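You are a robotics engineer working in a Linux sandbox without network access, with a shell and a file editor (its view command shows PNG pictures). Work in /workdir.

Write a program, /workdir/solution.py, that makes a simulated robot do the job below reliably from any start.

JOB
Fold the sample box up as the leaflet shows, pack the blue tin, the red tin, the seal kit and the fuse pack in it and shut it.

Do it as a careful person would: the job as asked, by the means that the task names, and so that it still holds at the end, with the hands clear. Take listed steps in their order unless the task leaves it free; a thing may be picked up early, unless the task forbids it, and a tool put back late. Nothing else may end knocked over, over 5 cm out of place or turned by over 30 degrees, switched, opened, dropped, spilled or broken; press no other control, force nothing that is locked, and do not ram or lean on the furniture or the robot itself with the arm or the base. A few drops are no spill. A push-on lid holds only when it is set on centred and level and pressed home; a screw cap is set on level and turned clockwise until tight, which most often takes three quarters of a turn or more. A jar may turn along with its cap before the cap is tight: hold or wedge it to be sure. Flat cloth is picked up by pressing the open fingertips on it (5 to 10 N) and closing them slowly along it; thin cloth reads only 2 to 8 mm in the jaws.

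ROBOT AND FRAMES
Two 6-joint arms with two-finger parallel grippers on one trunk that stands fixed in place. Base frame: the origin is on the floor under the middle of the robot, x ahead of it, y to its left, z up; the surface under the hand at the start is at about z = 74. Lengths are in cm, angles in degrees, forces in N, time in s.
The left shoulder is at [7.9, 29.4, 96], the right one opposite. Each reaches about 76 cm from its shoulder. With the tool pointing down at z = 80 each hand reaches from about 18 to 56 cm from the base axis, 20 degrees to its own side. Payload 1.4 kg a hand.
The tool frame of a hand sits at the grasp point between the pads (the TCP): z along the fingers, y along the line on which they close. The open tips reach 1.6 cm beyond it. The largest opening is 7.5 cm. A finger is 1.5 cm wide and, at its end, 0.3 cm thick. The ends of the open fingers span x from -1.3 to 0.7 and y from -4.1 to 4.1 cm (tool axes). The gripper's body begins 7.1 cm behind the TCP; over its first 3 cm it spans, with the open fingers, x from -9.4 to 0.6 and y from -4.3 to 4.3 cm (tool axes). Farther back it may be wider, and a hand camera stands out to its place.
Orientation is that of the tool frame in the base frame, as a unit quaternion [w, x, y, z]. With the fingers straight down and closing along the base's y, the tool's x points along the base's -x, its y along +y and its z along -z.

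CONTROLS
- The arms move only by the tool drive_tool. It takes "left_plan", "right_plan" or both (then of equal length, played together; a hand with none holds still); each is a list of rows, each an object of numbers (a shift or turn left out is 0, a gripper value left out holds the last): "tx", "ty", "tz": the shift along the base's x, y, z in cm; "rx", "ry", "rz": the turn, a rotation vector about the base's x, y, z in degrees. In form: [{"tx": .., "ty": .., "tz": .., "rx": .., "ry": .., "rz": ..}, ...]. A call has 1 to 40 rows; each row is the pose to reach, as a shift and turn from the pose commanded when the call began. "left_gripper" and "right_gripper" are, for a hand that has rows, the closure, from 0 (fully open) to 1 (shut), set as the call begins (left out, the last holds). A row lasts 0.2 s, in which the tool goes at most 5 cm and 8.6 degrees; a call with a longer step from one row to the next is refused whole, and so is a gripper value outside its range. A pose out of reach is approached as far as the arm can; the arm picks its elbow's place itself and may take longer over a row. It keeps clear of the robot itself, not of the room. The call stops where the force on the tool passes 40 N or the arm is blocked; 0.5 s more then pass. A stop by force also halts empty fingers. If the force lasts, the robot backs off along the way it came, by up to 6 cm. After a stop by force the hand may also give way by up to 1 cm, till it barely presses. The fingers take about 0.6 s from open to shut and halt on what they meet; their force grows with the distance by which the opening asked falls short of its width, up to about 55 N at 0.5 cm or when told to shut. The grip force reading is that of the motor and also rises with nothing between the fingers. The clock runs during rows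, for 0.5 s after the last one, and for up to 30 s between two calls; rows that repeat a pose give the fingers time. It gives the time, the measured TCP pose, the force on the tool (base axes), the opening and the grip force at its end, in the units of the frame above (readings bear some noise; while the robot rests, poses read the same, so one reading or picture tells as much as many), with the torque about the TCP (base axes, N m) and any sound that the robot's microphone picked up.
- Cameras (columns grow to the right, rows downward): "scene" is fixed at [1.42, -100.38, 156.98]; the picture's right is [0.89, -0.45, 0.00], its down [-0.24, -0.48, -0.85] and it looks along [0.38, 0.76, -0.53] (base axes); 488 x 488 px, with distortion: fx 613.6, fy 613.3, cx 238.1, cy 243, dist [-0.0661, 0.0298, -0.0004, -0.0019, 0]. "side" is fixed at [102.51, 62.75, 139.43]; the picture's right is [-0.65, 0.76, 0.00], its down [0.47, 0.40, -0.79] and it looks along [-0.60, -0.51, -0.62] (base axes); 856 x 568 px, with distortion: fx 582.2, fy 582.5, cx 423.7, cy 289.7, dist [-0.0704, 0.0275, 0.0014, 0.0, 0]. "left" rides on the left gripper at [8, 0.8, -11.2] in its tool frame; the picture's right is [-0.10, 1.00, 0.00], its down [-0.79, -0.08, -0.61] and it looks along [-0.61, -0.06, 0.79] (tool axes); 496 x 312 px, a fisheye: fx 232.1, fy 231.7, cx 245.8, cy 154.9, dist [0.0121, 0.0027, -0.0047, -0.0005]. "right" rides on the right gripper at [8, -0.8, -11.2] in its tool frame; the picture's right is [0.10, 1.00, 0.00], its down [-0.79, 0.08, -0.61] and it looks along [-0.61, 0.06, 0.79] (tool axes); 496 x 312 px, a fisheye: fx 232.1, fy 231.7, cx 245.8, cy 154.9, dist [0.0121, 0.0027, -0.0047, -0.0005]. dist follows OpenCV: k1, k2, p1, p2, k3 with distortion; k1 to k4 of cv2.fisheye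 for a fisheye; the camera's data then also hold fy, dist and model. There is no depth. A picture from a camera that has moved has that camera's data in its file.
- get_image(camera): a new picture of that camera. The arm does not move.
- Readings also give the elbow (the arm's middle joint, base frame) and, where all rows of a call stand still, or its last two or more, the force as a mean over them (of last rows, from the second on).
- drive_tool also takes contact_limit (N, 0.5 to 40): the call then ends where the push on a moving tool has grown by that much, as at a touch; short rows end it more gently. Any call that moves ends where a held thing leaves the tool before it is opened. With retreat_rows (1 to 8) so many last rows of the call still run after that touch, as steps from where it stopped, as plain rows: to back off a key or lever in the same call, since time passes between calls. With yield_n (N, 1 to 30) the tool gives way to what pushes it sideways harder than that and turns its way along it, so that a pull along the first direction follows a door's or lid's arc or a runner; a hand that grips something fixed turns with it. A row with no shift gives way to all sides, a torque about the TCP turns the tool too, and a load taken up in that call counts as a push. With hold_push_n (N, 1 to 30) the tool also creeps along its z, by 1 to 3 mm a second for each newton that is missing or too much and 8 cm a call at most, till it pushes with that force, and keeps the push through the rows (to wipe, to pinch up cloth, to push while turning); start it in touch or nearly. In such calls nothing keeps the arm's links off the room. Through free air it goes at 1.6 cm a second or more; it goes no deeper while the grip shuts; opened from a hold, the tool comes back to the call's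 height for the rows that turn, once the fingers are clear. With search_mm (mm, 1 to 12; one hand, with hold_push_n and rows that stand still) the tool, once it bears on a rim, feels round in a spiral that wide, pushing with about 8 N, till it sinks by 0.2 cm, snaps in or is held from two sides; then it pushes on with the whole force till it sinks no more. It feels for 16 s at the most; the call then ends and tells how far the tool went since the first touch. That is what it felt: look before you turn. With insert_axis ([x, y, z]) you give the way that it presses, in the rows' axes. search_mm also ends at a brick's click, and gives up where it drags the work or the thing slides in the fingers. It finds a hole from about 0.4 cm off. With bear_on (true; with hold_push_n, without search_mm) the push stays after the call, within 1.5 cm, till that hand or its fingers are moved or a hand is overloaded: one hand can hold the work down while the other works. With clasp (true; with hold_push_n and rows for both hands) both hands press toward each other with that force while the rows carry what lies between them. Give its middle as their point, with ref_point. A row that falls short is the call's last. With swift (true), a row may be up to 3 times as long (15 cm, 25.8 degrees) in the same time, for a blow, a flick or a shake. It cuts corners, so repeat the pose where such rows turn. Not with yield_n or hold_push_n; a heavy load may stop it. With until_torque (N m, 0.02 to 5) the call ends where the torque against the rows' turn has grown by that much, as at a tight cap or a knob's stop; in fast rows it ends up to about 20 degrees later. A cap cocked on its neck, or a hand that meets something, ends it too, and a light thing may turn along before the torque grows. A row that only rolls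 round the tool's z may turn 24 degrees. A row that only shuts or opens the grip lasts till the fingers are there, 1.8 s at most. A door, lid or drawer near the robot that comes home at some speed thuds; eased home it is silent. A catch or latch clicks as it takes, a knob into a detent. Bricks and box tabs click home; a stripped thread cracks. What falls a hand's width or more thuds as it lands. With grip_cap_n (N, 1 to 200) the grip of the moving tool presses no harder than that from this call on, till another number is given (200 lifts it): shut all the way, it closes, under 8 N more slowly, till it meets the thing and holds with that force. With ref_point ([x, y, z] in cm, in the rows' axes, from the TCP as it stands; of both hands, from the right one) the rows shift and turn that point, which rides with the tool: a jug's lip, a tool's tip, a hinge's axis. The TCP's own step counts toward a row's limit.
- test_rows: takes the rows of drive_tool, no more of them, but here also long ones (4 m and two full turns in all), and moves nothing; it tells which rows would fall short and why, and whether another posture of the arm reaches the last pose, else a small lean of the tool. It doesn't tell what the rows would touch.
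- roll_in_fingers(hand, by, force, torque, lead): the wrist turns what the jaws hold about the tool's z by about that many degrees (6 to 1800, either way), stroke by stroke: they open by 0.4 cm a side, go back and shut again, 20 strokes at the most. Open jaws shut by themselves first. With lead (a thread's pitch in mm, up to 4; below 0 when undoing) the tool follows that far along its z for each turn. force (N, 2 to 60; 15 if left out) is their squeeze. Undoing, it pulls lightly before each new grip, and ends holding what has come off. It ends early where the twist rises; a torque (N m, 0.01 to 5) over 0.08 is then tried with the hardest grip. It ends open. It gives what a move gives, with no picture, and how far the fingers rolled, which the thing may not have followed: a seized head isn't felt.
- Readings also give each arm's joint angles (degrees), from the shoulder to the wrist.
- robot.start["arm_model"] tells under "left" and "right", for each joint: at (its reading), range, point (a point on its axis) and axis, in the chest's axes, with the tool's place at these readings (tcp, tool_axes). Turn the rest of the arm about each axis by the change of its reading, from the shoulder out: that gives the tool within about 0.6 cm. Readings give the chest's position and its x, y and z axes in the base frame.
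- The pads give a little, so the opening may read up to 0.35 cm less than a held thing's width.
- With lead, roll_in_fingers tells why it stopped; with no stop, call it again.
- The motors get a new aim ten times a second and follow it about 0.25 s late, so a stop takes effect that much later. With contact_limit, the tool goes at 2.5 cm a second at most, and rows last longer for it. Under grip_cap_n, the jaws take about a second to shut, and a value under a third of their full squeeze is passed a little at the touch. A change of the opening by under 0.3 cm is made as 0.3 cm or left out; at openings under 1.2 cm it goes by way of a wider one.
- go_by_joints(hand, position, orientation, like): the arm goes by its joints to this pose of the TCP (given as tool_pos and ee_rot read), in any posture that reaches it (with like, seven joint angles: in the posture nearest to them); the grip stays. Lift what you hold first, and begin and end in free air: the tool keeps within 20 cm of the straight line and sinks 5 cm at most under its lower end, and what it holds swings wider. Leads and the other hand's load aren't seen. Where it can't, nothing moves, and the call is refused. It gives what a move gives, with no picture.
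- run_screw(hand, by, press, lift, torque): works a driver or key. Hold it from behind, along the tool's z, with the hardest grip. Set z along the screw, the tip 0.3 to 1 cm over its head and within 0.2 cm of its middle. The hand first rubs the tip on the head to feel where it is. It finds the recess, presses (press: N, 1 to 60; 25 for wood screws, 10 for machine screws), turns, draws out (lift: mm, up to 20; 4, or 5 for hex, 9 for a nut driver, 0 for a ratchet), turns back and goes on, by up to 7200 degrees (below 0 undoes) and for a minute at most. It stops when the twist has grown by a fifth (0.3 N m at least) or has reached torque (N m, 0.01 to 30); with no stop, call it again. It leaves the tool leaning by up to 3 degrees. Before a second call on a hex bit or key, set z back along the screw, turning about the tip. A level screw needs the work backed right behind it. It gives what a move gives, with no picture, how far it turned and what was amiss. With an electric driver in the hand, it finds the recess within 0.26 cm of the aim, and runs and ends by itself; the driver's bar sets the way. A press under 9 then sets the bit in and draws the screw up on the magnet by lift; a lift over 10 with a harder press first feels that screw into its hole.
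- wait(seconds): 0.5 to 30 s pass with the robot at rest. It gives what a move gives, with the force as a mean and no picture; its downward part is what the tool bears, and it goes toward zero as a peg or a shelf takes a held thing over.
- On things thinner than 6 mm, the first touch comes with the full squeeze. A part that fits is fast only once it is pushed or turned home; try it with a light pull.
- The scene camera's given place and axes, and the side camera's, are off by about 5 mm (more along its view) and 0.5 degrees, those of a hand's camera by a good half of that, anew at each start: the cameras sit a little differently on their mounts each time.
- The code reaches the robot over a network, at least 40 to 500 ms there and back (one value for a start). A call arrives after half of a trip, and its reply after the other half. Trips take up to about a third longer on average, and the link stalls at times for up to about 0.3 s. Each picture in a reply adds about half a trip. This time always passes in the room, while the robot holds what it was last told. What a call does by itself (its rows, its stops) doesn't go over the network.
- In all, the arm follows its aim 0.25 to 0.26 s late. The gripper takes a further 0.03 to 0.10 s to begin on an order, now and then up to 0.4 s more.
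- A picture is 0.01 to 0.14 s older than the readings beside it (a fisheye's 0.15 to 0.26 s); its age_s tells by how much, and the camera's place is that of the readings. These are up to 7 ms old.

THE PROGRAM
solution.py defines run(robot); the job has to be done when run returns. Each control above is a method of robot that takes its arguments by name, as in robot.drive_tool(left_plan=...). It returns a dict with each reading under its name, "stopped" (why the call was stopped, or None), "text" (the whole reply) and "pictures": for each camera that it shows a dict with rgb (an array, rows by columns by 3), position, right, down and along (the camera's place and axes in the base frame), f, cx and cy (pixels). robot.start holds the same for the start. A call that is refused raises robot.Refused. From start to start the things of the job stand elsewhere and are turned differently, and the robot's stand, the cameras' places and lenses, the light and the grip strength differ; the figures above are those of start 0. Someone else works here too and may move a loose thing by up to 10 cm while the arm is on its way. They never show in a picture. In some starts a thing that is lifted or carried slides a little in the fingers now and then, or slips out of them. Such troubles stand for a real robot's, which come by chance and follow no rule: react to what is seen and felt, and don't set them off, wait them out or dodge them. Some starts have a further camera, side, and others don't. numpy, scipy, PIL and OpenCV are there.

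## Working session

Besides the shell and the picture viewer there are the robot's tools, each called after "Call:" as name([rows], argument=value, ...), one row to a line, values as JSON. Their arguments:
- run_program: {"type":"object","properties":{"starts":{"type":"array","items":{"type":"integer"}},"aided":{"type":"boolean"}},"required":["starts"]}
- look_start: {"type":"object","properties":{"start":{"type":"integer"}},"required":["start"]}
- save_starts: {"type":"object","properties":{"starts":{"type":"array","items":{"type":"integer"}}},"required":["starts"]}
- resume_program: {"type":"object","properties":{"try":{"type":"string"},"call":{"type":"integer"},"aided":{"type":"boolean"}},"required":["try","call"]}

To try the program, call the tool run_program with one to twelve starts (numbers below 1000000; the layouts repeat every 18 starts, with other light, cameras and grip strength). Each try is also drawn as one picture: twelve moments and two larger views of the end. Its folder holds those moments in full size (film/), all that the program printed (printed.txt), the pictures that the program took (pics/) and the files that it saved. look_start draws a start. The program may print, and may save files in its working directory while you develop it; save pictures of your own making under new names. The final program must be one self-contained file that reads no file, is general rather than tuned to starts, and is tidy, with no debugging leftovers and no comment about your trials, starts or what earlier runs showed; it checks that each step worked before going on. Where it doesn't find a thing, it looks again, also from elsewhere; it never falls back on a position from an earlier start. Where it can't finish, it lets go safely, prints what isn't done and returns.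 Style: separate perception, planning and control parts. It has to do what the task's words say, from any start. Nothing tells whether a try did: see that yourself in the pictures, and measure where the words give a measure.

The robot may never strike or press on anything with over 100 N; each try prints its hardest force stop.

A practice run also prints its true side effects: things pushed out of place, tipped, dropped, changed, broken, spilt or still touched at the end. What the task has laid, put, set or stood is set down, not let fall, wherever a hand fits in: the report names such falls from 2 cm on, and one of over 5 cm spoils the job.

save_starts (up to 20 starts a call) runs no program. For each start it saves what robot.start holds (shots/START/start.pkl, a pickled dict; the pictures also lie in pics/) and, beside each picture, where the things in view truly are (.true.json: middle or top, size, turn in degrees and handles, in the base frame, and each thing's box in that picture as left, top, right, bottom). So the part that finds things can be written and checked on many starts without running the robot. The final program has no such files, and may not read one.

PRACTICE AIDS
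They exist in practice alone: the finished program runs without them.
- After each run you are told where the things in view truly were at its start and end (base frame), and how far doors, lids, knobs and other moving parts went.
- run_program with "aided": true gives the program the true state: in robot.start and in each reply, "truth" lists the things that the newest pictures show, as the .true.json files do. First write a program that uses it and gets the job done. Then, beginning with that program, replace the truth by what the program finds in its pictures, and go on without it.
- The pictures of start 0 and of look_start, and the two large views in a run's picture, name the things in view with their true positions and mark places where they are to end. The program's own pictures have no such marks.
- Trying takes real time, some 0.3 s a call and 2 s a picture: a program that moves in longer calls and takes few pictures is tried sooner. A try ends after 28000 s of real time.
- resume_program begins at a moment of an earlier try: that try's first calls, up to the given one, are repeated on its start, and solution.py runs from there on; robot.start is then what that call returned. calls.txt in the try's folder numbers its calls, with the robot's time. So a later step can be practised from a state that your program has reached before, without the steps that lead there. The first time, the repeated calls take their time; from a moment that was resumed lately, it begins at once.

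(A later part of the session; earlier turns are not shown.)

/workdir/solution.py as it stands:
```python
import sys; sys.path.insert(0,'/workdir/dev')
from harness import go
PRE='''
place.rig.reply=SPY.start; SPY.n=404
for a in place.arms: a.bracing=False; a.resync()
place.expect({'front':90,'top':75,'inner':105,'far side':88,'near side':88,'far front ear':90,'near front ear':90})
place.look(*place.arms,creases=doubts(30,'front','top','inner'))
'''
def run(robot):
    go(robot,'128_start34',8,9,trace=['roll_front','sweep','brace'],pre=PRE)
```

```bash
cd /workdir; cat src/4_control.py; cat dev/harness.py
```

```text
# =============================================================================
# Control
# =============================================================================

Row = namedtuple('Row', 'command way')


class Arm:
    """One arm: it goes by ways, and makes their pushes by leading the soft joints."""

    def __init__(self, rig, hand):
        self.rig, self.hand, self.side = rig, hand, 1 if hand == 'left' else -1
        self.chain, self.mount = Chain(rig.reply, hand), np.zeros(6)
        self.command = self.way = self.read()
        self.holding, self.bracing, self.trim = None, False, NONE

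    @property
    def gap(self):
        return self.rig.reply[self.hand + '_finger_gap']

    def read(self):
        w, x, y, z = self.rig.reply[self.hand + '_ee_rot']
        return Way(vec(*self.rig.reply[self.hand + '_tool_pos']), Rotation.from_quat((x, y, z, w)).as_matrix())

    def pose(self):
        return self.chain.actual(self.read(), self.way)

    def balls(self):
        return self.chain.balls(self.chain.solve(self.pose())[0], self.gap)

    def anchor(self, command):
        """Command a pose outright. Rows count from the commanded pose, which a stop leaves in doubt."""
        x, y, z, w = Rotation.from_matrix(command.axes).as_quat().tolist()
        try:
            self.rig.note(self.rig.robot.go_by_joints(hand=self.hand, position=command.position.tolist(), orientation=[w, x, y, z],
                                                      like=self.rig.reply[self.hand + '_joint angles']))
        except self.rig.robot.Refused:
            pass
        self.command = command

    def resync(self):
        self.anchor(self.read())
        self.way = self.chain.actual(self.command)

    def astray(self):
        read = self.read()
        return norm(read.position - self.command.position) > 1.1 or norm(turn_of(read.axes @ self.command.axes.T)) > 2

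    def reaches(self, *ways, margin=2):
        return all(self.chain.margin(way) > margin for way in ways)

    def rows(self, ways, step=4.0, spin=7.5):
        def command(way):
            _, angles, shortfall = self.chain.drive(way)
            return (Way(*way[:2]) if shortfall else self.chain.way(angles)).shifted(self.trim)

        def count(a, b, step, spin):
            return max(1, int(np.ceil(max(norm(b.position - a.position) / step, norm(turn_of(b.axes @ a.axes.T)) / spin))))

        rows = [Row(self.command, self.way)]
        for goal in ways:
            first = rows[-1]
            for share in np.linspace(0, 1, count(first.command, command(goal), step, spin) + 1)[1:]:
                way, last = first.way.toward(goal, share), rows[-1].command
                target = command(way)
                parts = count(last, target, 4.7, 8.3)
                rows += [Row(last.toward(target, (part + 1) / parts), way) for part in range(parts)]
        return rows[1:]

    def plan(self, rows):
        steps, spin = [], NONE
        for row in rows:
            short = turn_of(row.command.axes @ self.command.axes.T)
            spin = min(short, short - 360 * unit(short), key=lambda other: norm(other - spin))
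            steps.append(np.r_[row.command.position - self.command.position, spin])
        return {self.hand + '_plan': [dict(zip(('tx', 'ty', 'tz', 'rx', 'ry', 'rz'), step.tolist())) for step in steps]}

    def move(self, *ways, gap=None, cap=None, step=4.0, spin=7.5):
        self.rig.play({self: self.rows(ways, step, spin)}, gap, cap)

    def grip(self, gap, rows=1, cap=None):
        self.rig.play({self: [Row(self.command, self.way)] * rows}, gap, cap)

    def settle(self):
        """Make up for sag and friction in free air. The correction is kept until the hand travels on."""
        for _ in range(3):
            lag = self.way.tip - self.pose().tip
            if norm(lag) < 0.25:
                break
            self.trim = np.clip(self.trim + lag, -1.2, 1.2)
            self.move(self.way)

    def allows(self, rows):
        """Whether the robot would go through these rows without falling short."""
        every = len(rows) // 40 + 1
        return 'short by' not in self.rig.robot.test_rows(**self.plan(rows[::-every][::-1]))['text']


class Rig:
    """The robot, with its latest readings and what it has heard."""

    def __init__(self, robot):
        self.robot, self.reply, self.clicks = robot, robot.start, 0
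        self.arms = [Arm(self, hand) for hand in ('right', 'left')]
        self.tints = {name: table_tint(picture) for name, picture in robot.start['pictures'].items()}

    def listen(self, reply):
        self.clicks += sum(line.count('click') for line in reply['text'].splitlines() if line.startswith('heard'))
        return reply

    def note(self, reply):
        self.reply = self.listen(reply)

    def wait(self, seconds):
        self.note(self.robot.wait(seconds=seconds))
        stopped = self.reply['stopped']
        if stopped:
            for arm in self.arms:
                arm.resync()
            raise Trouble(f'the robot stopped ({stopped})')

    def picture(self, camera):
        return dict(self.listen(self.robot.get_image(camera=camera))['pictures'][camera], table=self.tints[camera])

    def play(self, plans, gap=None, cap=None):
        """Go through the rows of one or both arms. Card that slides in the fingers or a small shortfall doesn't end the move."""
        while any(plans.values()):
            length = min(20, max(map(len, plans.values())))
            played = {arm: (rows + length * [rows[-1] if rows else Row(arm.command, arm.way)])[:length]
                      for arm, rows in plans.items()}
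            call = {} if cap is None else {'grip_cap_n': cap}
            for arm, rows in played.items():
                call.update(arm.plan(rows))
                if gap is not None:
                    call[arm.hand + '_gripper'] = float(np.clip(1 - gap / OPEN, 0, 1))
            self.note(self.robot.drive_tool(**call))
            stopped, text = self.reply['stopped'], self.reply['text']
            idle = {arm: arm.way for arm in self.arms if arm not in plans}
            for arm in self.arms:
                if stopped or f'{arm.hand} hand out of reach' in text:
                    arm.resync()
                elif arm in played:
                    arm.command, arm.way = played[arm][-1]
            if 'left the tool' in (stopped or '') and not any(arm.holding for arm in plans):
                self.play({arm: arm.rows([way]) for arm, way in idle.items()})
                done = int(re.search(r'stopped in row (\d+)', text)[1])
                plans = {arm: arm.rows([row.way for row in rows[done:] or played[arm][-1:]]) for arm, rows in plans.items()}
            elif stopped or not all(arm.way.resembles(rows[-1].way) for arm, rows in played.items()):
                raise Trouble(f'a move was cut short ({stopped or "out of reach"})')
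            elif 'out of reach' in text:
                plans = {arm: arm.rows([row.way for row in rows[length:]]) for arm, rows in plans.items()}
            else:
                plans = {arm: rows[length:] for arm, rows in plans.items()}


class Workplace:
    """What is known of the box, the things and the table, with the looking and travelling that rest on it."""

    def __init__(self, robot):
        self.rig = Rig(robot)
        self.arms = self.rig.arms
        self.fixed = {name: np.zeros(6) for name in ('scene', 'side') if name in robot.start['pictures']}
        self.box, self.things, self.packed = None, {}, []
        self.top, self.edge, self.furniture = None, None, np.full((1, 3), 999.0)

    @property
    def front(self):
        """The arm on the side of the front wall."""
        return self.arms[bool(self.box) and self.box.mirror < 0]

    @property
    def back(self):
        return self.other(self.front)

    def other(self, arm):
        return self.arms[arm is self.arms[0]]

    def expect(self, changes):
        self.box = self.box.but(changes)

    def view(self, camera, slack=(0.4, 0.4)):
        """A new view from an arm or from a fixed camera."""
        if camera in self.fixed:
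            return View(self.rig.picture(camera), slack).moved(self.fixed[camera])
        view = View(self.rig.picture(camera.hand), slack)
        return view.moved(camera_move(camera.read(), camera.pose(), camera.mount, view.position))

    def look(self, *arms, creases=None):
        """Find the box anew, and the angles of the creases that are in doubt. The first arm's view decides where it is."""
        slack = 0.08 if any(arm.bracing for arm in self.arms) else 1.5
        spread = {'x': slack, 'y': slack, 'yaw': 2 * slack, **(creases or {})}
        cameras, views = [*arms, *self.fixed], []
        for camera in cameras:
            views.append(self.view(camera, (0.4, 0.4) if views else (0.1, 0.25)))
            if creases and len(views) < min(3, len(cameras)):
                continue
            fit = fit_box(self.box, views, spread)
            if fit.support > 0.6 and max(fit.doubt['x'], fit.doubt['y']) < 0.4:
                break
        else:
            guesses = [self.box.but(x=self.box['x'] + x, y=self.box['y'] + y) for x in (-6, 0, 6) for y in (-6, 0, 6)]
            guess = max((search_box(guess, views, {'x': 8, 'y': 8, 'yaw': 15}) for guess in guesses),
                        key=lambda guess: overlap(guess, views))
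            fit = max(fit, fit_box(guess, views, {**spread, 'x': 1.5, 'y': 1.5, 'yaw': 3}), key=lambda fit: fit.support)
            if fit.support < 0.35:
                raise Trouble('the box is not seen as it should be')
        self.box = fit.box
        return fit

    def room(self, arm, without=None):
        held = arm.holding and arm.holding.name
        points = [self.furniture] + ([self.box.surface()] if self.box else [])
        points += [thing.corners() for name, thing in self.things.items() if name not in (without, held)]
        return Room(np.vstack(points), self.other(arm).balls())

    def travel(self, arm, goal, gap=None, cap=None):
        """Take a hand through free air to a pose."""
        load, arm.trim = self.things[arm.holding.name].radius if arm.holding else 0, NONE
        found = routes(arm.chain, arm.pose(), goal, self.room(arm), max(arm.gap, gap or 0), load)
        for route, _ in zip(found, range(8)):
            rows = arm.rows(route + [goal])
            if len(rows) < 5 or arm.allows(rows):
                self.rig.play({arm: rows}, gap, cap)
                if arm.astray():
                    arm.anchor(arm.command)
                return
        raise Trouble(f'the {arm.hand} hand finds no free way')

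    def approach(self, arm, way_for, gap=None, cap=None, helpers=(), **look):
        """Travel to a pose that goes with the box and look from there; follow the box if it has been moved."""
        for _ in range(4):
            before = self.box
            self.travel(arm, way_for(before), gap, cap)
            self.look(arm, *helpers, **look)
            if self.box.distance(before) < 2.5:
                return
        raise Trouble('the box does not keep its place')

    def park(self, arm):
        rest = Way(vec(31, 38 * arm.side, 95), DOWN)
        if norm(arm.way.position - rest.position) > 1 or arm.gap < 7:
            self.travel(arm, rest, OPEN)


import re,sys,glob,pickle,time,traceback,os,types
import numpy as np
job=types.ModuleType('job'); sys.modules['job']=job
SRC=''.join(open(p).read() for p in sorted(glob.glob('/workdir/src/*.py')))
open('job_src.py','w').write(SRC)
exec(compile(SRC,'job_src.py','exec'),job.__dict__)
from job import *
np.set_printoptions(precision=1,suppress=True,linewidth=200)
LOG=open('log.txt','a')
def log(*a): print(re.sub(r'\[ ','[',re.sub(r'\.(?=[ \]])','',re.sub(' +',' ',' '.join(map(str,a))))),file=LOG,flush=True)
NAMES={'front':'front wall','top':'wall top','inner':'inner wall','back':'back wall','lid':'lid','flap':'lid flap'}
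class Spy:
    def __init__(s,r,n=0): s.r=r; s.start=r.start; s.n=n; s.truth={}; s.t=0; s.take(r.start); s.n=n; s.pics=0
    def take(s,r):
        s.n+=1; s.t=r.get('t',s.t)
        for t in r.get('truth',[]): s.truth[t['name']]=dict(t,n=s.n)
        return r
    def __getattr__(s,k):
        if k=='Refused': return s.r.Refused
        def f(**a):
            t0=s.t
            try: r=s.take(getattr(s.r,k)(**a)); s.pics+=k=='get_image'
            except s.r.Refused as e: log('  REFUSED',s.n,k,str(e)[:200]); raise
            if k=='go_by_joints': log('  anchor',s.n,a['hand'],'%.1fs'%(s.t-t0),vec(*r[a['hand']+'_tool_pos'])-a['position'],r['stopped'] or '')
            if k in('drive_tool','wait'):
                extra=[l for l in r['text'].split('\n') if not l.startswith(('t:','left_','right_','chest','left joints','right joints','stops so'))]
                if extra: log('  TEXT',s.n,r['t'],[l.replace('hand out of reach, approached as far as the arm can','SHORT')[:170] for l in extra])
            if k=='test_rows' and('short' in r['text'] or VERB>2): log('  TEST',r['text'][:200].replace('\n',' '))
            return r
        return f
    def crease(s,c,mirror=1):
        if c not in NAMES:
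            side,rest=c.split(' ',1); n=('right ' if (side=='far')==(mirror>0) else 'left ')+rest.replace('wing','lid wing')
        else: n=NAMES[c]
        t=s.truth.get('sample box '+n); return None if t is None else t['now']
VERB=1; SPY=None; PLACE=None
def tbox(place):
    b=SPY.truth['sample box']; box=Box.flat(*b['centre'][:2],b['yaw'])
    for c in CREASES: box[c]=SPY.crease(c,box.mirror) or 0.
    if b['tilt']>1:
        box['tilt']=b['tilt']; d=np.array(b['centre'])-box.world(Z*.15); box['x']+=d[0]; box['y']+=d[1]
    return box
def short(c): return ''.join(w[0] for w in c.split()) if ' ' in c else c
def state(place,only=None):
    if not SPY.truth: return ''
    b=tbox(place); return f"({b['x']:.1f},{b['y']:.1f},{b['yaw']:.0f}"+(f",t{b['tilt']}" if b['tilt'] else '')+') '+' '.join(f'{short(c)} {b[c]:.0f}' for c in only or CREASES if abs(b.get(c,0))>.5)
def st(tag,arm=None,only=None):
    x=''
    if arm and SPY.truth:
        b=tbox(PLACE); F=-np.array(PLACE.rig.reply[arm.hand+'_ft_force'])@b.frame()[0]
        P=arm.pose(); x=f'{arm.hand[0]} {b.local(P.tip)} d{(P.tip-arm.way.tip)@b.frame()[0]} r{norm(turn_of(P.axes@arm.way.axes.T)):.0f} F{np.int32(np.round(F))} g{arm.gap:.2f}'
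    log('  ',tag,x,state(PLACE,only).split(') ',1)[-1] if only and arm else state(PLACE,only))
job.st=st; job.log=log
_look=Workplace.look
def look(self,*arms,**k):
    before=self.box; n0=SPY.n; t0=time.time(); views=[]; ov=self.view
    self.view=lambda *a,**kk:(views.append(ov(*a,**kk)),views[-1])[1]
    try: fit=_look(self,*arms,**k)
    finally: del self.view
    b=self.box; cr=k.get('creases') or ()
    if SPY.truth:
        t=tbox(self); e=(t.world(NONE)-b.world(NONE))@t.frame()[0]
        if cr or norm(e-getattr(self,'e0',0))>.35 or fit.support<.6 or VERB>1: log(f" look {SPY.n} v{len(views)} s{fit.support:.2f} e({e[0]:.1f},{e[1]:.1f},{wrap(t['yaw']-b['yaw']):.0f}) at({t['x']:.1f},{t['y']:.1f},{t['yaw']:.0f})",*[f'{short(c)} {b[c]:.0f}/{t[c]:.0f}' for c in cr])
        self.e0=e
    else:
        t=None
        if cr or fit.support<.6: log(f" look {SPY.n} v{len(views)} s{fit.support:.2f} at({b['x']:.1f},{b['y']:.1f},{b['yaw']:.0f})",*[f'{short(c)} {b[c]:.0f}' for c in cr])
    os.makedirs('looks',exist_ok=True)
    pickle.dump(dict(before=dict(before),after=dict(b),truth=t and dict(t),k=k,n=(n0,SPY.n),cams=[(v.position,v.axes,v.slack,v.raw) for v in views]),open(f'looks/{SPY.n}.pkl','wb'))
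    return fit
Workplace.look=look
_vi=View.__init__
def vi(s,p,slack): p.setdefault('table',(-.3,.02,170)); _vi(s,p,slack); s.raw={k:(cv2.imencode('.jpg',v[...,::-1],[1,95])[1] if k=='rgb' else v) for k,v in p.items()}
View.__init__=vi
Rig.__getstate__=lambda s:{k:v for k,v in s.__dict__.items() if k!='robot'}
def wrapf(name,after):
    f=getattr(job,name)
    def g(*a,**k):
        r=f(*a,**k); after(r,*a,**k); return r
    setattr(job,name,g)
wrapf('fit_arms',lambda r,*a:log(' calib',r[0][:,0],r[0][:,1].round(2).tolist(),'misfit %.2f'%r[2],[len(s) for s in a[1]]))
TRACE=()
ONLY={'sweep':['front','top','inner','far front ear','near front ear','far side'],'bite':['far side','near side','top','inner'],'roll_front':['front','top','inner','far front ear','near front ear','far side'],'crease_top':['front','top','inner','far front ear','far side'],'click_home':['front','top','inner'],'crease_over':['back','lid','flap','far wing','near wing']}
def traced(name):
    f=getattr(Rig,name)
    def g(s,*a,**k):
        try: return f(s,*a,**k)
        finally:
            fr=[x for i,x in enumerate(traceback.extract_stack()) if not i or x.filename=='job_src.py' and x.name not in('move','grip','play','both','settle')][-1]
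            if SPY and SPY.truth and (fr.name in TRACE or name=='wait' and fr.name in('bite','crease_over')):
                arm=list(a[0])[0] if name=='play' else s.last
                st(f'{SPY.n} L{fr.lineno}',arm,ONLY.get(fr.name) or ([c for c in CREASES if 'ear' in c.split() or 'side' in c] if 'ear' in fr.name else ['back','lid','flap']))
            if name=='play': s.last=list(a[0])[0]
    setattr(Rig,name,g)
traced('play'); traced('wait')
def thing_err(n,t):
    x=SPY.truth.get(n)
    return f'{n} {t.foot[:2]}'+(f" e{np.array(x['centre'][:2])-t.foot[:2]} {0 if t.kind.round else wrap(2*(x['yaw']-t['yaw']))/2:.0f}" if x else '')
wrapf('look_closely',lambda r,p,arm,n:log(' close',r,n in p.things and thing_err(n,p.things[n])))
wrapf('pick',lambda r,p,n,*a,**k:log(' pick',n,r and (r.arm.hand,round(r.heading),r.slant,r.arm.gap)))
wrapf('set_down',lambda r,p,a,foot,h:log(' set',*[thing_err(n,t) for n,t in p.things.items() if norm(t.foot-foot)<.1]))
def fix(place,u=.3,v=.4):
    t=tbox(place); p=t.world(vec(-u,-v,0)); place.box=place.box.but(x=p[0],y=p[1])
def go(robot,src=None,first=0,last=99,verb=1,retry=False,trace=(),pre=None):
    """src: try folder holding the checkpoint made after step first-1"""
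    global SPY,VERB,PLACE,TRACE; VERB=verb; TRACE=trace
    if src:
        place,n,truth=pickle.load(open(f'/workdir/runs/{src}/ck{first}.pkl','rb')); SPY=Spy(robot,n); SPY.truth={**truth,**SPY.truth}; place.rig.robot=SPY
        pickle.dump((place,n,truth),open(f'ck{first}.pkl','wb'))
    else: SPY=Spy(robot); place=Workplace(SPY)
    PLACE=place
    if not hasattr(place.rig,'tints'): place.rig.tints={c:(-.3,.02,170) for c in ('left','right','scene','side')}
    for a in place.arms:
        if not hasattr(a,'trim'): a.trim=NONE
        if not hasattr(a,'bracing'): a.bracing=bool(a is place.back and a.way.force.any())
    if pre: exec(pre,globals(),{'place':place})
    job.print=lambda *a:(log('PRINT',SPY.n,*a,state(place)),[st(x.hand,x,['x']) for x in place.arms if SPY.truth and x.way.position[2]<90],print(*a))
    for i,step in enumerate(job.STEPS):
        name,fn,args=step[:3]
        if not first<=i<=last: continue
        t0=time.time(); c0=time.process_time()
        try:
            if not retry: fn(place,*args)
            elif not job.attempt(place,step,retry): raise Trouble('gave up')
        except Exception as e:
            log('FAIL',i,name,'n',SPY.n,repr(e),state(place)); log(''.join(traceback.format_tb(e.__traceback__)[-3:])[-700:] if not isinstance(e,Trouble) else [f'{f.name}:{f.lineno}' for f in traceback.extract_tb(e.__traceback__)[1:]])
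            for c in list(place.fixed)+['left','right']: SPY.get_image(camera=c)
            print('FAIL',name); return place
        pickle.dump((place,SPY.n,SPY.truth),open(f'ck{i+1}.pkl','wb'))
        log(f'== ck{i+1} n{SPY.n} t{SPY.t:.0f} ({time.time()-t0:.0f}s cpu{time.process_time()-c0:.0f}) {name}',state(place))
        if name=='find the things': log('  ',[thing_err(n,t) for n,t in place.things.items()],'edge',place.edge)
    return place
```

```bash
cd /workdir; cat src/*.py > solution.py; python3 -c "import solution"; head -30 solution.py; python3 -m pyflakes solution.py 2>&1 | head
```

```text
"""Fold the sample box as its leaflet shows, pack the four things in it and shut it.

Parts: geometry and models, perception, planning, control, and the steps of the job.
Lengths are in cm, angles in degrees, forces in N and torques in N m.
"""
import copy
import re
from collections import namedtuple

import cv2
import numpy as np
from scipy.optimize import least_squares
from scipy.sparse.csgraph import dijkstra
from scipy.spatial import cKDTree
from scipy.spatial.transform import Rotation


class Trouble(Exception):
    """A step cannot be finished."""


# =============================================================================
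# Geometry
# =============================================================================

TABLE = 74.0
X, Y, Z = np.eye(3)
NONE = np.zeros(3)
python3.13: No module named pyflakes
```

Call:
run_program(starts=[36,37], aided=false)

```text
start 36: the program ran to its end; ended at 1120 s after 696 calls; force stops 0; side effects: none; picture: runs/135_start36/film.png
truly, at the start (base frame, cm): sample box middle [46.0, 0.4, 74.1], turned 6.0 degrees; blue tin middle [54.4, -24.9, 74.9], turned -44.0 degrees; sample box inside top [46.0, 0.5, 74.3], turned 6.0 degrees; red tin middle [54.4, -38.9, 74.9], turned 2.0 degrees; seal kit middle [34.7, 40.5, 74.9], turned 44.0 degrees; fuse pack middle [63.2, 46.7, 74.9], turned -28.0 degrees; sample box left back ear middle [32.8, 10.7, 74.1], turned to 0.0 degrees (shut 90.0, open 0.0); sample box left lid wing middle [32.7, 22.2, 74.1], turned to 0.0 degrees (shut 90.0, open 0.0); sample box back wall middle [44.9, 11.9, 74.1], turned to -0.0 degrees (shut 90.0, open 0.0); sample box lid middle [43.8, 23.0, 74.1], turned to 0.0 degrees (shut 90.0, open 0.0); sample box left side middle [34.0, -0.8, 74.1], turned to 0.0 degrees (shut 90.0, open 0.0); sample box lid flap middle [42.7, 33.6, 74.1], turned to 0.0 degrees (shut 90.0, open 0.0); sample box right lid wing middle [54.8, 24.4, 74.1], turned to 0.0 degrees (shut 90.0, open 0.0); sample box right back ear middle [56.9, 13.1, 74.1], turned to 0.0 degrees (shut 90.0, open 0.0); sample box left front ear middle [35.1, -12.5, 74.1], turned to -0.0 degrees (shut 90.0, open 0.0); sample box inner wall middle [47.7, -16.7, 74.1], turned to 0.0 degrees (shut 90.0, open 0.0)
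truly, at the end (base frame, cm): sample box middle [38.8, -5.0, 74.1], turned 4.0 degrees; blue tin middle [43.3, -8.4, 75.2], turned 124.0 degrees; sample box inside top [38.7, -4.8, 74.3], turned 4.0 degrees; red tin middle [34.8, -9.0, 75.2], turned -161.0 degrees; seal kit middle [42.7, -0.7, 75.2], turned -86.0 degrees; fuse pack middle [34.4, -0.8, 75.2], turned -85.0 degrees; sample box wall top middle [39.3, -13.8, 79.1], turned to 80.2 degrees (shut 90.0, open 0.0); sample box front wall middle [39.3, -14.2, 76.6], turned to 89.5 degrees (shut 90.0, open 0.0); sample box inner wall middle [39.3, -13.5, 76.8], turned to 99.2 degrees (shut 90.0, open 0.0); sample box lid flap middle [39.3, -13.0, 76.4], turned to 84.7 degrees (shut 90.0, open 0.0); sample box left side middle [29.1, -5.6, 76.6], turned to 89.6 degrees (shut 90.0, open 0.0); sample box left lid wing middle [29.5, -5.1, 76.8], turned to 87.9 degrees (shut 90.0, open 0.0); sample box lid middle [38.7, -4.3, 78.7], turned to 94.6 degrees (shut 90.0, open 0.0); sample box back wall middle [38.2, 4.3, 76.6], turned to 87.6 degrees (shut 90.0, open 0.0); sample box left back ear middle [31.3, 3.4, 76.6], turned to 89.5 degrees (shut 90.0, open 0.0); sample box right side middle [48.4, -4.4, 76.6], turned to 89.6 degrees (shut 90.0, open 0.0)
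truly, parts that move: sample box left back ear turns from 90 (shut) to 0 (open) degrees: 0 at the start, -58.9 to 160.6 on the way, 89.5 at the end; sample box left lid wing turns from 90 (shut) to 0 (open) degrees: 0 at the start, 0 to 153.9 on the way, 87.9 at the end; sample box back wall turns from 90 (shut) to 0 (open) degrees: -0 at the start, -2.5 to 90.5 on the way, 87.6 at the end; sample box lid turns from 90 (shut) to 0 (open) degrees: 0 at the start, -1.2 to 94.6 on the way, 94.6 at the end; sample box left side turns from 90 (shut) to 0 (open) degrees: 0 at the start, 0 to 154.8 on the way, 89.6 at the end; sample box lid flap turns from 90 (shut) to 0 (open) degrees: 0 at the start, -25 to 116.4 on the way, 84.7 at the end; sample box right lid wing turns from 90 (shut) to 0 (open) degrees: 0 at the start, 0 to 157.1 on the way, 89 at the end; sample box right back ear turns from 90 (shut) to 0 (open) degrees: 0 at the start, -41.7 to 156.2 on the way, 89.6 at the end
The box is folded, packed and shut.

start 37: the program ran to its end; ended at 126 s after 97 calls; force stops 0; side effects: none; picture: runs/135_start37/film.png
truly, at the start (base frame, cm): sample box middle [33.1, -12.1, 74.1], turned 4.0 degrees; blue tin middle [40.4, -39.5, 74.9], turned -31.0 degrees; sample box inside top [33.1, -11.9, 74.3], turned 4.0 degrees; red tin middle [28.9, -43.5, 74.9], turned 62.0 degrees; seal kit middle [54.9, 21.3, 74.9], turned 115.0 degrees; fuse pack middle [35.5, 30.8, 74.9], turned -142.0 degrees; sample box inner wall middle [34.2, -29.2, 74.1], turned to 0.0 degrees (shut 90.0, open 0.0); sample box wall top middle [34.0, -26.5, 74.1], turned to -0.0 degrees (shut 90.0, open 0.0); sample box front wall middle [33.8, -23.7,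 74.1], turned to -0.0 degrees (shut 90.0, open 0.0); sample box lid middle [31.7, 10.6, 74.1], turned to 0.0 degrees (shut 90.0, open 0.0); sample box left lid wing middle [20.6, 10.2, 74.1], turned to 0.0 degrees (shut 90.0, open 0.0); sample box back wall middle [32.4, -0.5, 74.1], turned to -0.0 degrees (shut 90.0, open 0.0); sample box left back ear middle [20.3, -1.3, 74.1], turned to 0.0 degrees (shut 90.0, open 0.0); sample box right front ear middle [45.9, -23.0, 74.1], turned to -0.0 degrees (shut 90.0, open 0.0); sample box left front ear middle [21.8, -24.5, 74.1], turned to -0.0 degrees (shut 90.0, open 0.0); sample box lid flap middle [31.0, 21.2, 74.1], turned to 0.0 degrees (shut 90.0, open 0.0)
truly, at the end (base frame, cm): sample box middle [33.1, -12.1, 74.1], turned 4.0 degrees; blue tin middle [40.4, -39.5, 74.9], turned -31.0 degrees; sample box inside top [33.1, -11.9, 74.3], turned 4.0 degrees; red tin middle [28.9, -43.5, 74.9], turned 62.0 degrees; seal kit middle [54.9, 21.3, 74.9], turned 115.0 degrees; fuse pack middle [35.5, 30.8, 74.9], turned -142.0 degrees; sample box inner wall middle [34.2, -29.2, 74.1], turned to 0.0 degrees (shut 90.0, open 0.0); sample box wall top middle [34.0, -26.5, 74.1], turned to -0.0 degrees (shut 90.0, open 0.0); sample box front wall middle [33.8, -23.7, 74.1], turned to -0.0 degrees (shut 90.0, open 0.0); sample box left front ear middle [21.8, -24.5, 74.1], turned to -0.0 degrees (shut 90.0, open 0.0); sample box lid flap middle [31.0, 21.2, 74.1], turned to 0.0 degrees (shut 90.0, open 0.0); sample box right front ear middle [45.9, -23.0, 74.1], turned to -0.0 degrees (shut 90.0, open 0.0); sample box left side middle [21.0, -12.8, 74.1], turned to 0.0 degrees (shut 90.0, open 0.0); sample box lid middle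 [31.7, 10.6, 74.1], turned to 0.0 degrees (shut 90.0, open 0.0); sample box right lid wing middle [42.7, 11.6, 74.1], turned to 0.0 degrees (shut 90.0, open 0.0); sample box right side middle [45.2, -11.3, 74.1], turned to 0.0 degrees (shut 90.0, open 0.0)
truly, parts that move: sample box inner wall turns from 90 (shut) to 0 (open) degrees: 0 at the start, 0 to 0 on the way, 0 at the end; sample box wall top turns from 90 (shut) to 0 (open) degrees: -0 at the start, -0 to -0 on the way, -0 at the end; sample box front wall turns from 90 (shut) to 0 (open) degrees: -0 at the start, -0 to -0 on the way, -0 at the end; sample box lid turns from 90 (shut) to 0 (open) degrees: 0 at the start, 0 to 0 on the way, 0 at the end; sample box left lid wing turns from 90 (shut) to 0 (open) degrees: 0 at the start, 0 to 0 on the way, 0 at the end; sample box back wall turns from 90 (shut) to 0 (open) degrees: -0 at the start, -0 to -0 on the way, -0 at the end; sample box left back ear turns from 90 (shut) to 0 (open) degrees: 0 at the start, 0 to 0 on the way, 0 at the end; sample box right front ear turns from 90 (shut) to 0 (open) degrees: -0 at the start, -0 to -0 on the way, -0 at the end
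find the box: the right hand does not see the flat box well
find the box: the right hand does not see the flat box well
find the box: the right hand does not see the flat box well
find the box: the right hand does not see the flat box well
Not done: find the box, find the things, make room, raise the near side, raise the far side, fold the front ears in, fold the back ears in, raise the front wall, roll the front wall over, lock the tabs, raise the lid, bend the far wing, bend the near wing, bend the flap, pack the blue tin, pack the red tin, pack the seal kit, pack the fuse pack, crease the lid, shut the lid
```

```bash
cd /workdir; ls runs/135_start37 runs/135_start37/pics | head -70; head -30 runs/135_start37/calls.txt
```

```text
runs/135_start37:
calls.txt
film
film.png
pics
printed.txt
solution.py

runs/135_start37/pics:
000_left.json
000_left.png
000_right.json
000_right.png
000_scene.json
000_scene.png
000_side.json
000_side.png
007_scene.json
007_scene.png
008_side.json
008_side.png
009_right.json
009_right.png
010_left.json
010_left.png
015_right.json
015_right.png
018_right.json
018_right.png
022_right.json
022_right.png
026_right.json
026_right.png
029_right.json
029_right.png
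034_scene.json
034_scene.png
035_side.json
035_side.png
036_right.json
036_right.png
037_left.json
037_left.png
042_right.json
042_right.png
045_right.json
045_right.png
049_right.json
049_right.png
053_right.json
053_right.png
056_right.json
056_right.png
061_scene.json
061_scene.png
062_side.json
062_side.png
063_right.json
063_right.png
064_left.json
064_left.png
069_right.json
069_right.png
072_right.json
072_right.png
076_right.json
076_right.png
080_right.json
080_right.png
083_right.json
1 0.2 s test_rows
2 2.7 s drive_tool
3 2.9 s test_rows
4 7.5 s drive_tool
5 9.6 s drive_tool
6 9.7 s get_image
7 10.0 s get_image
8 10.3 s get_image
9 10.5 s get_image
10 12.1 s test_rows
11 16.8 s drive_tool
12 17.8 s drive_tool
13 18.0 s get_image
14 18.3 s test_rows
15 21.4 s drive_tool
16 21.5 s get_image
17 21.9 s test_rows
18 25.3 s drive_tool
19 25.4 s get_image
20 25.8 s test_rows
21 28.2 s drive_tool
22 28.4 s get_image
23 28.7 s test_rows
24 31.3 s drive_tool
25 31.5 s get_image
26 31.9 s test_rows
27 36.5 s drive_tool
28 38.4 s drive_tool
29 38.5 s get_image
30 38.7 s get_image
```

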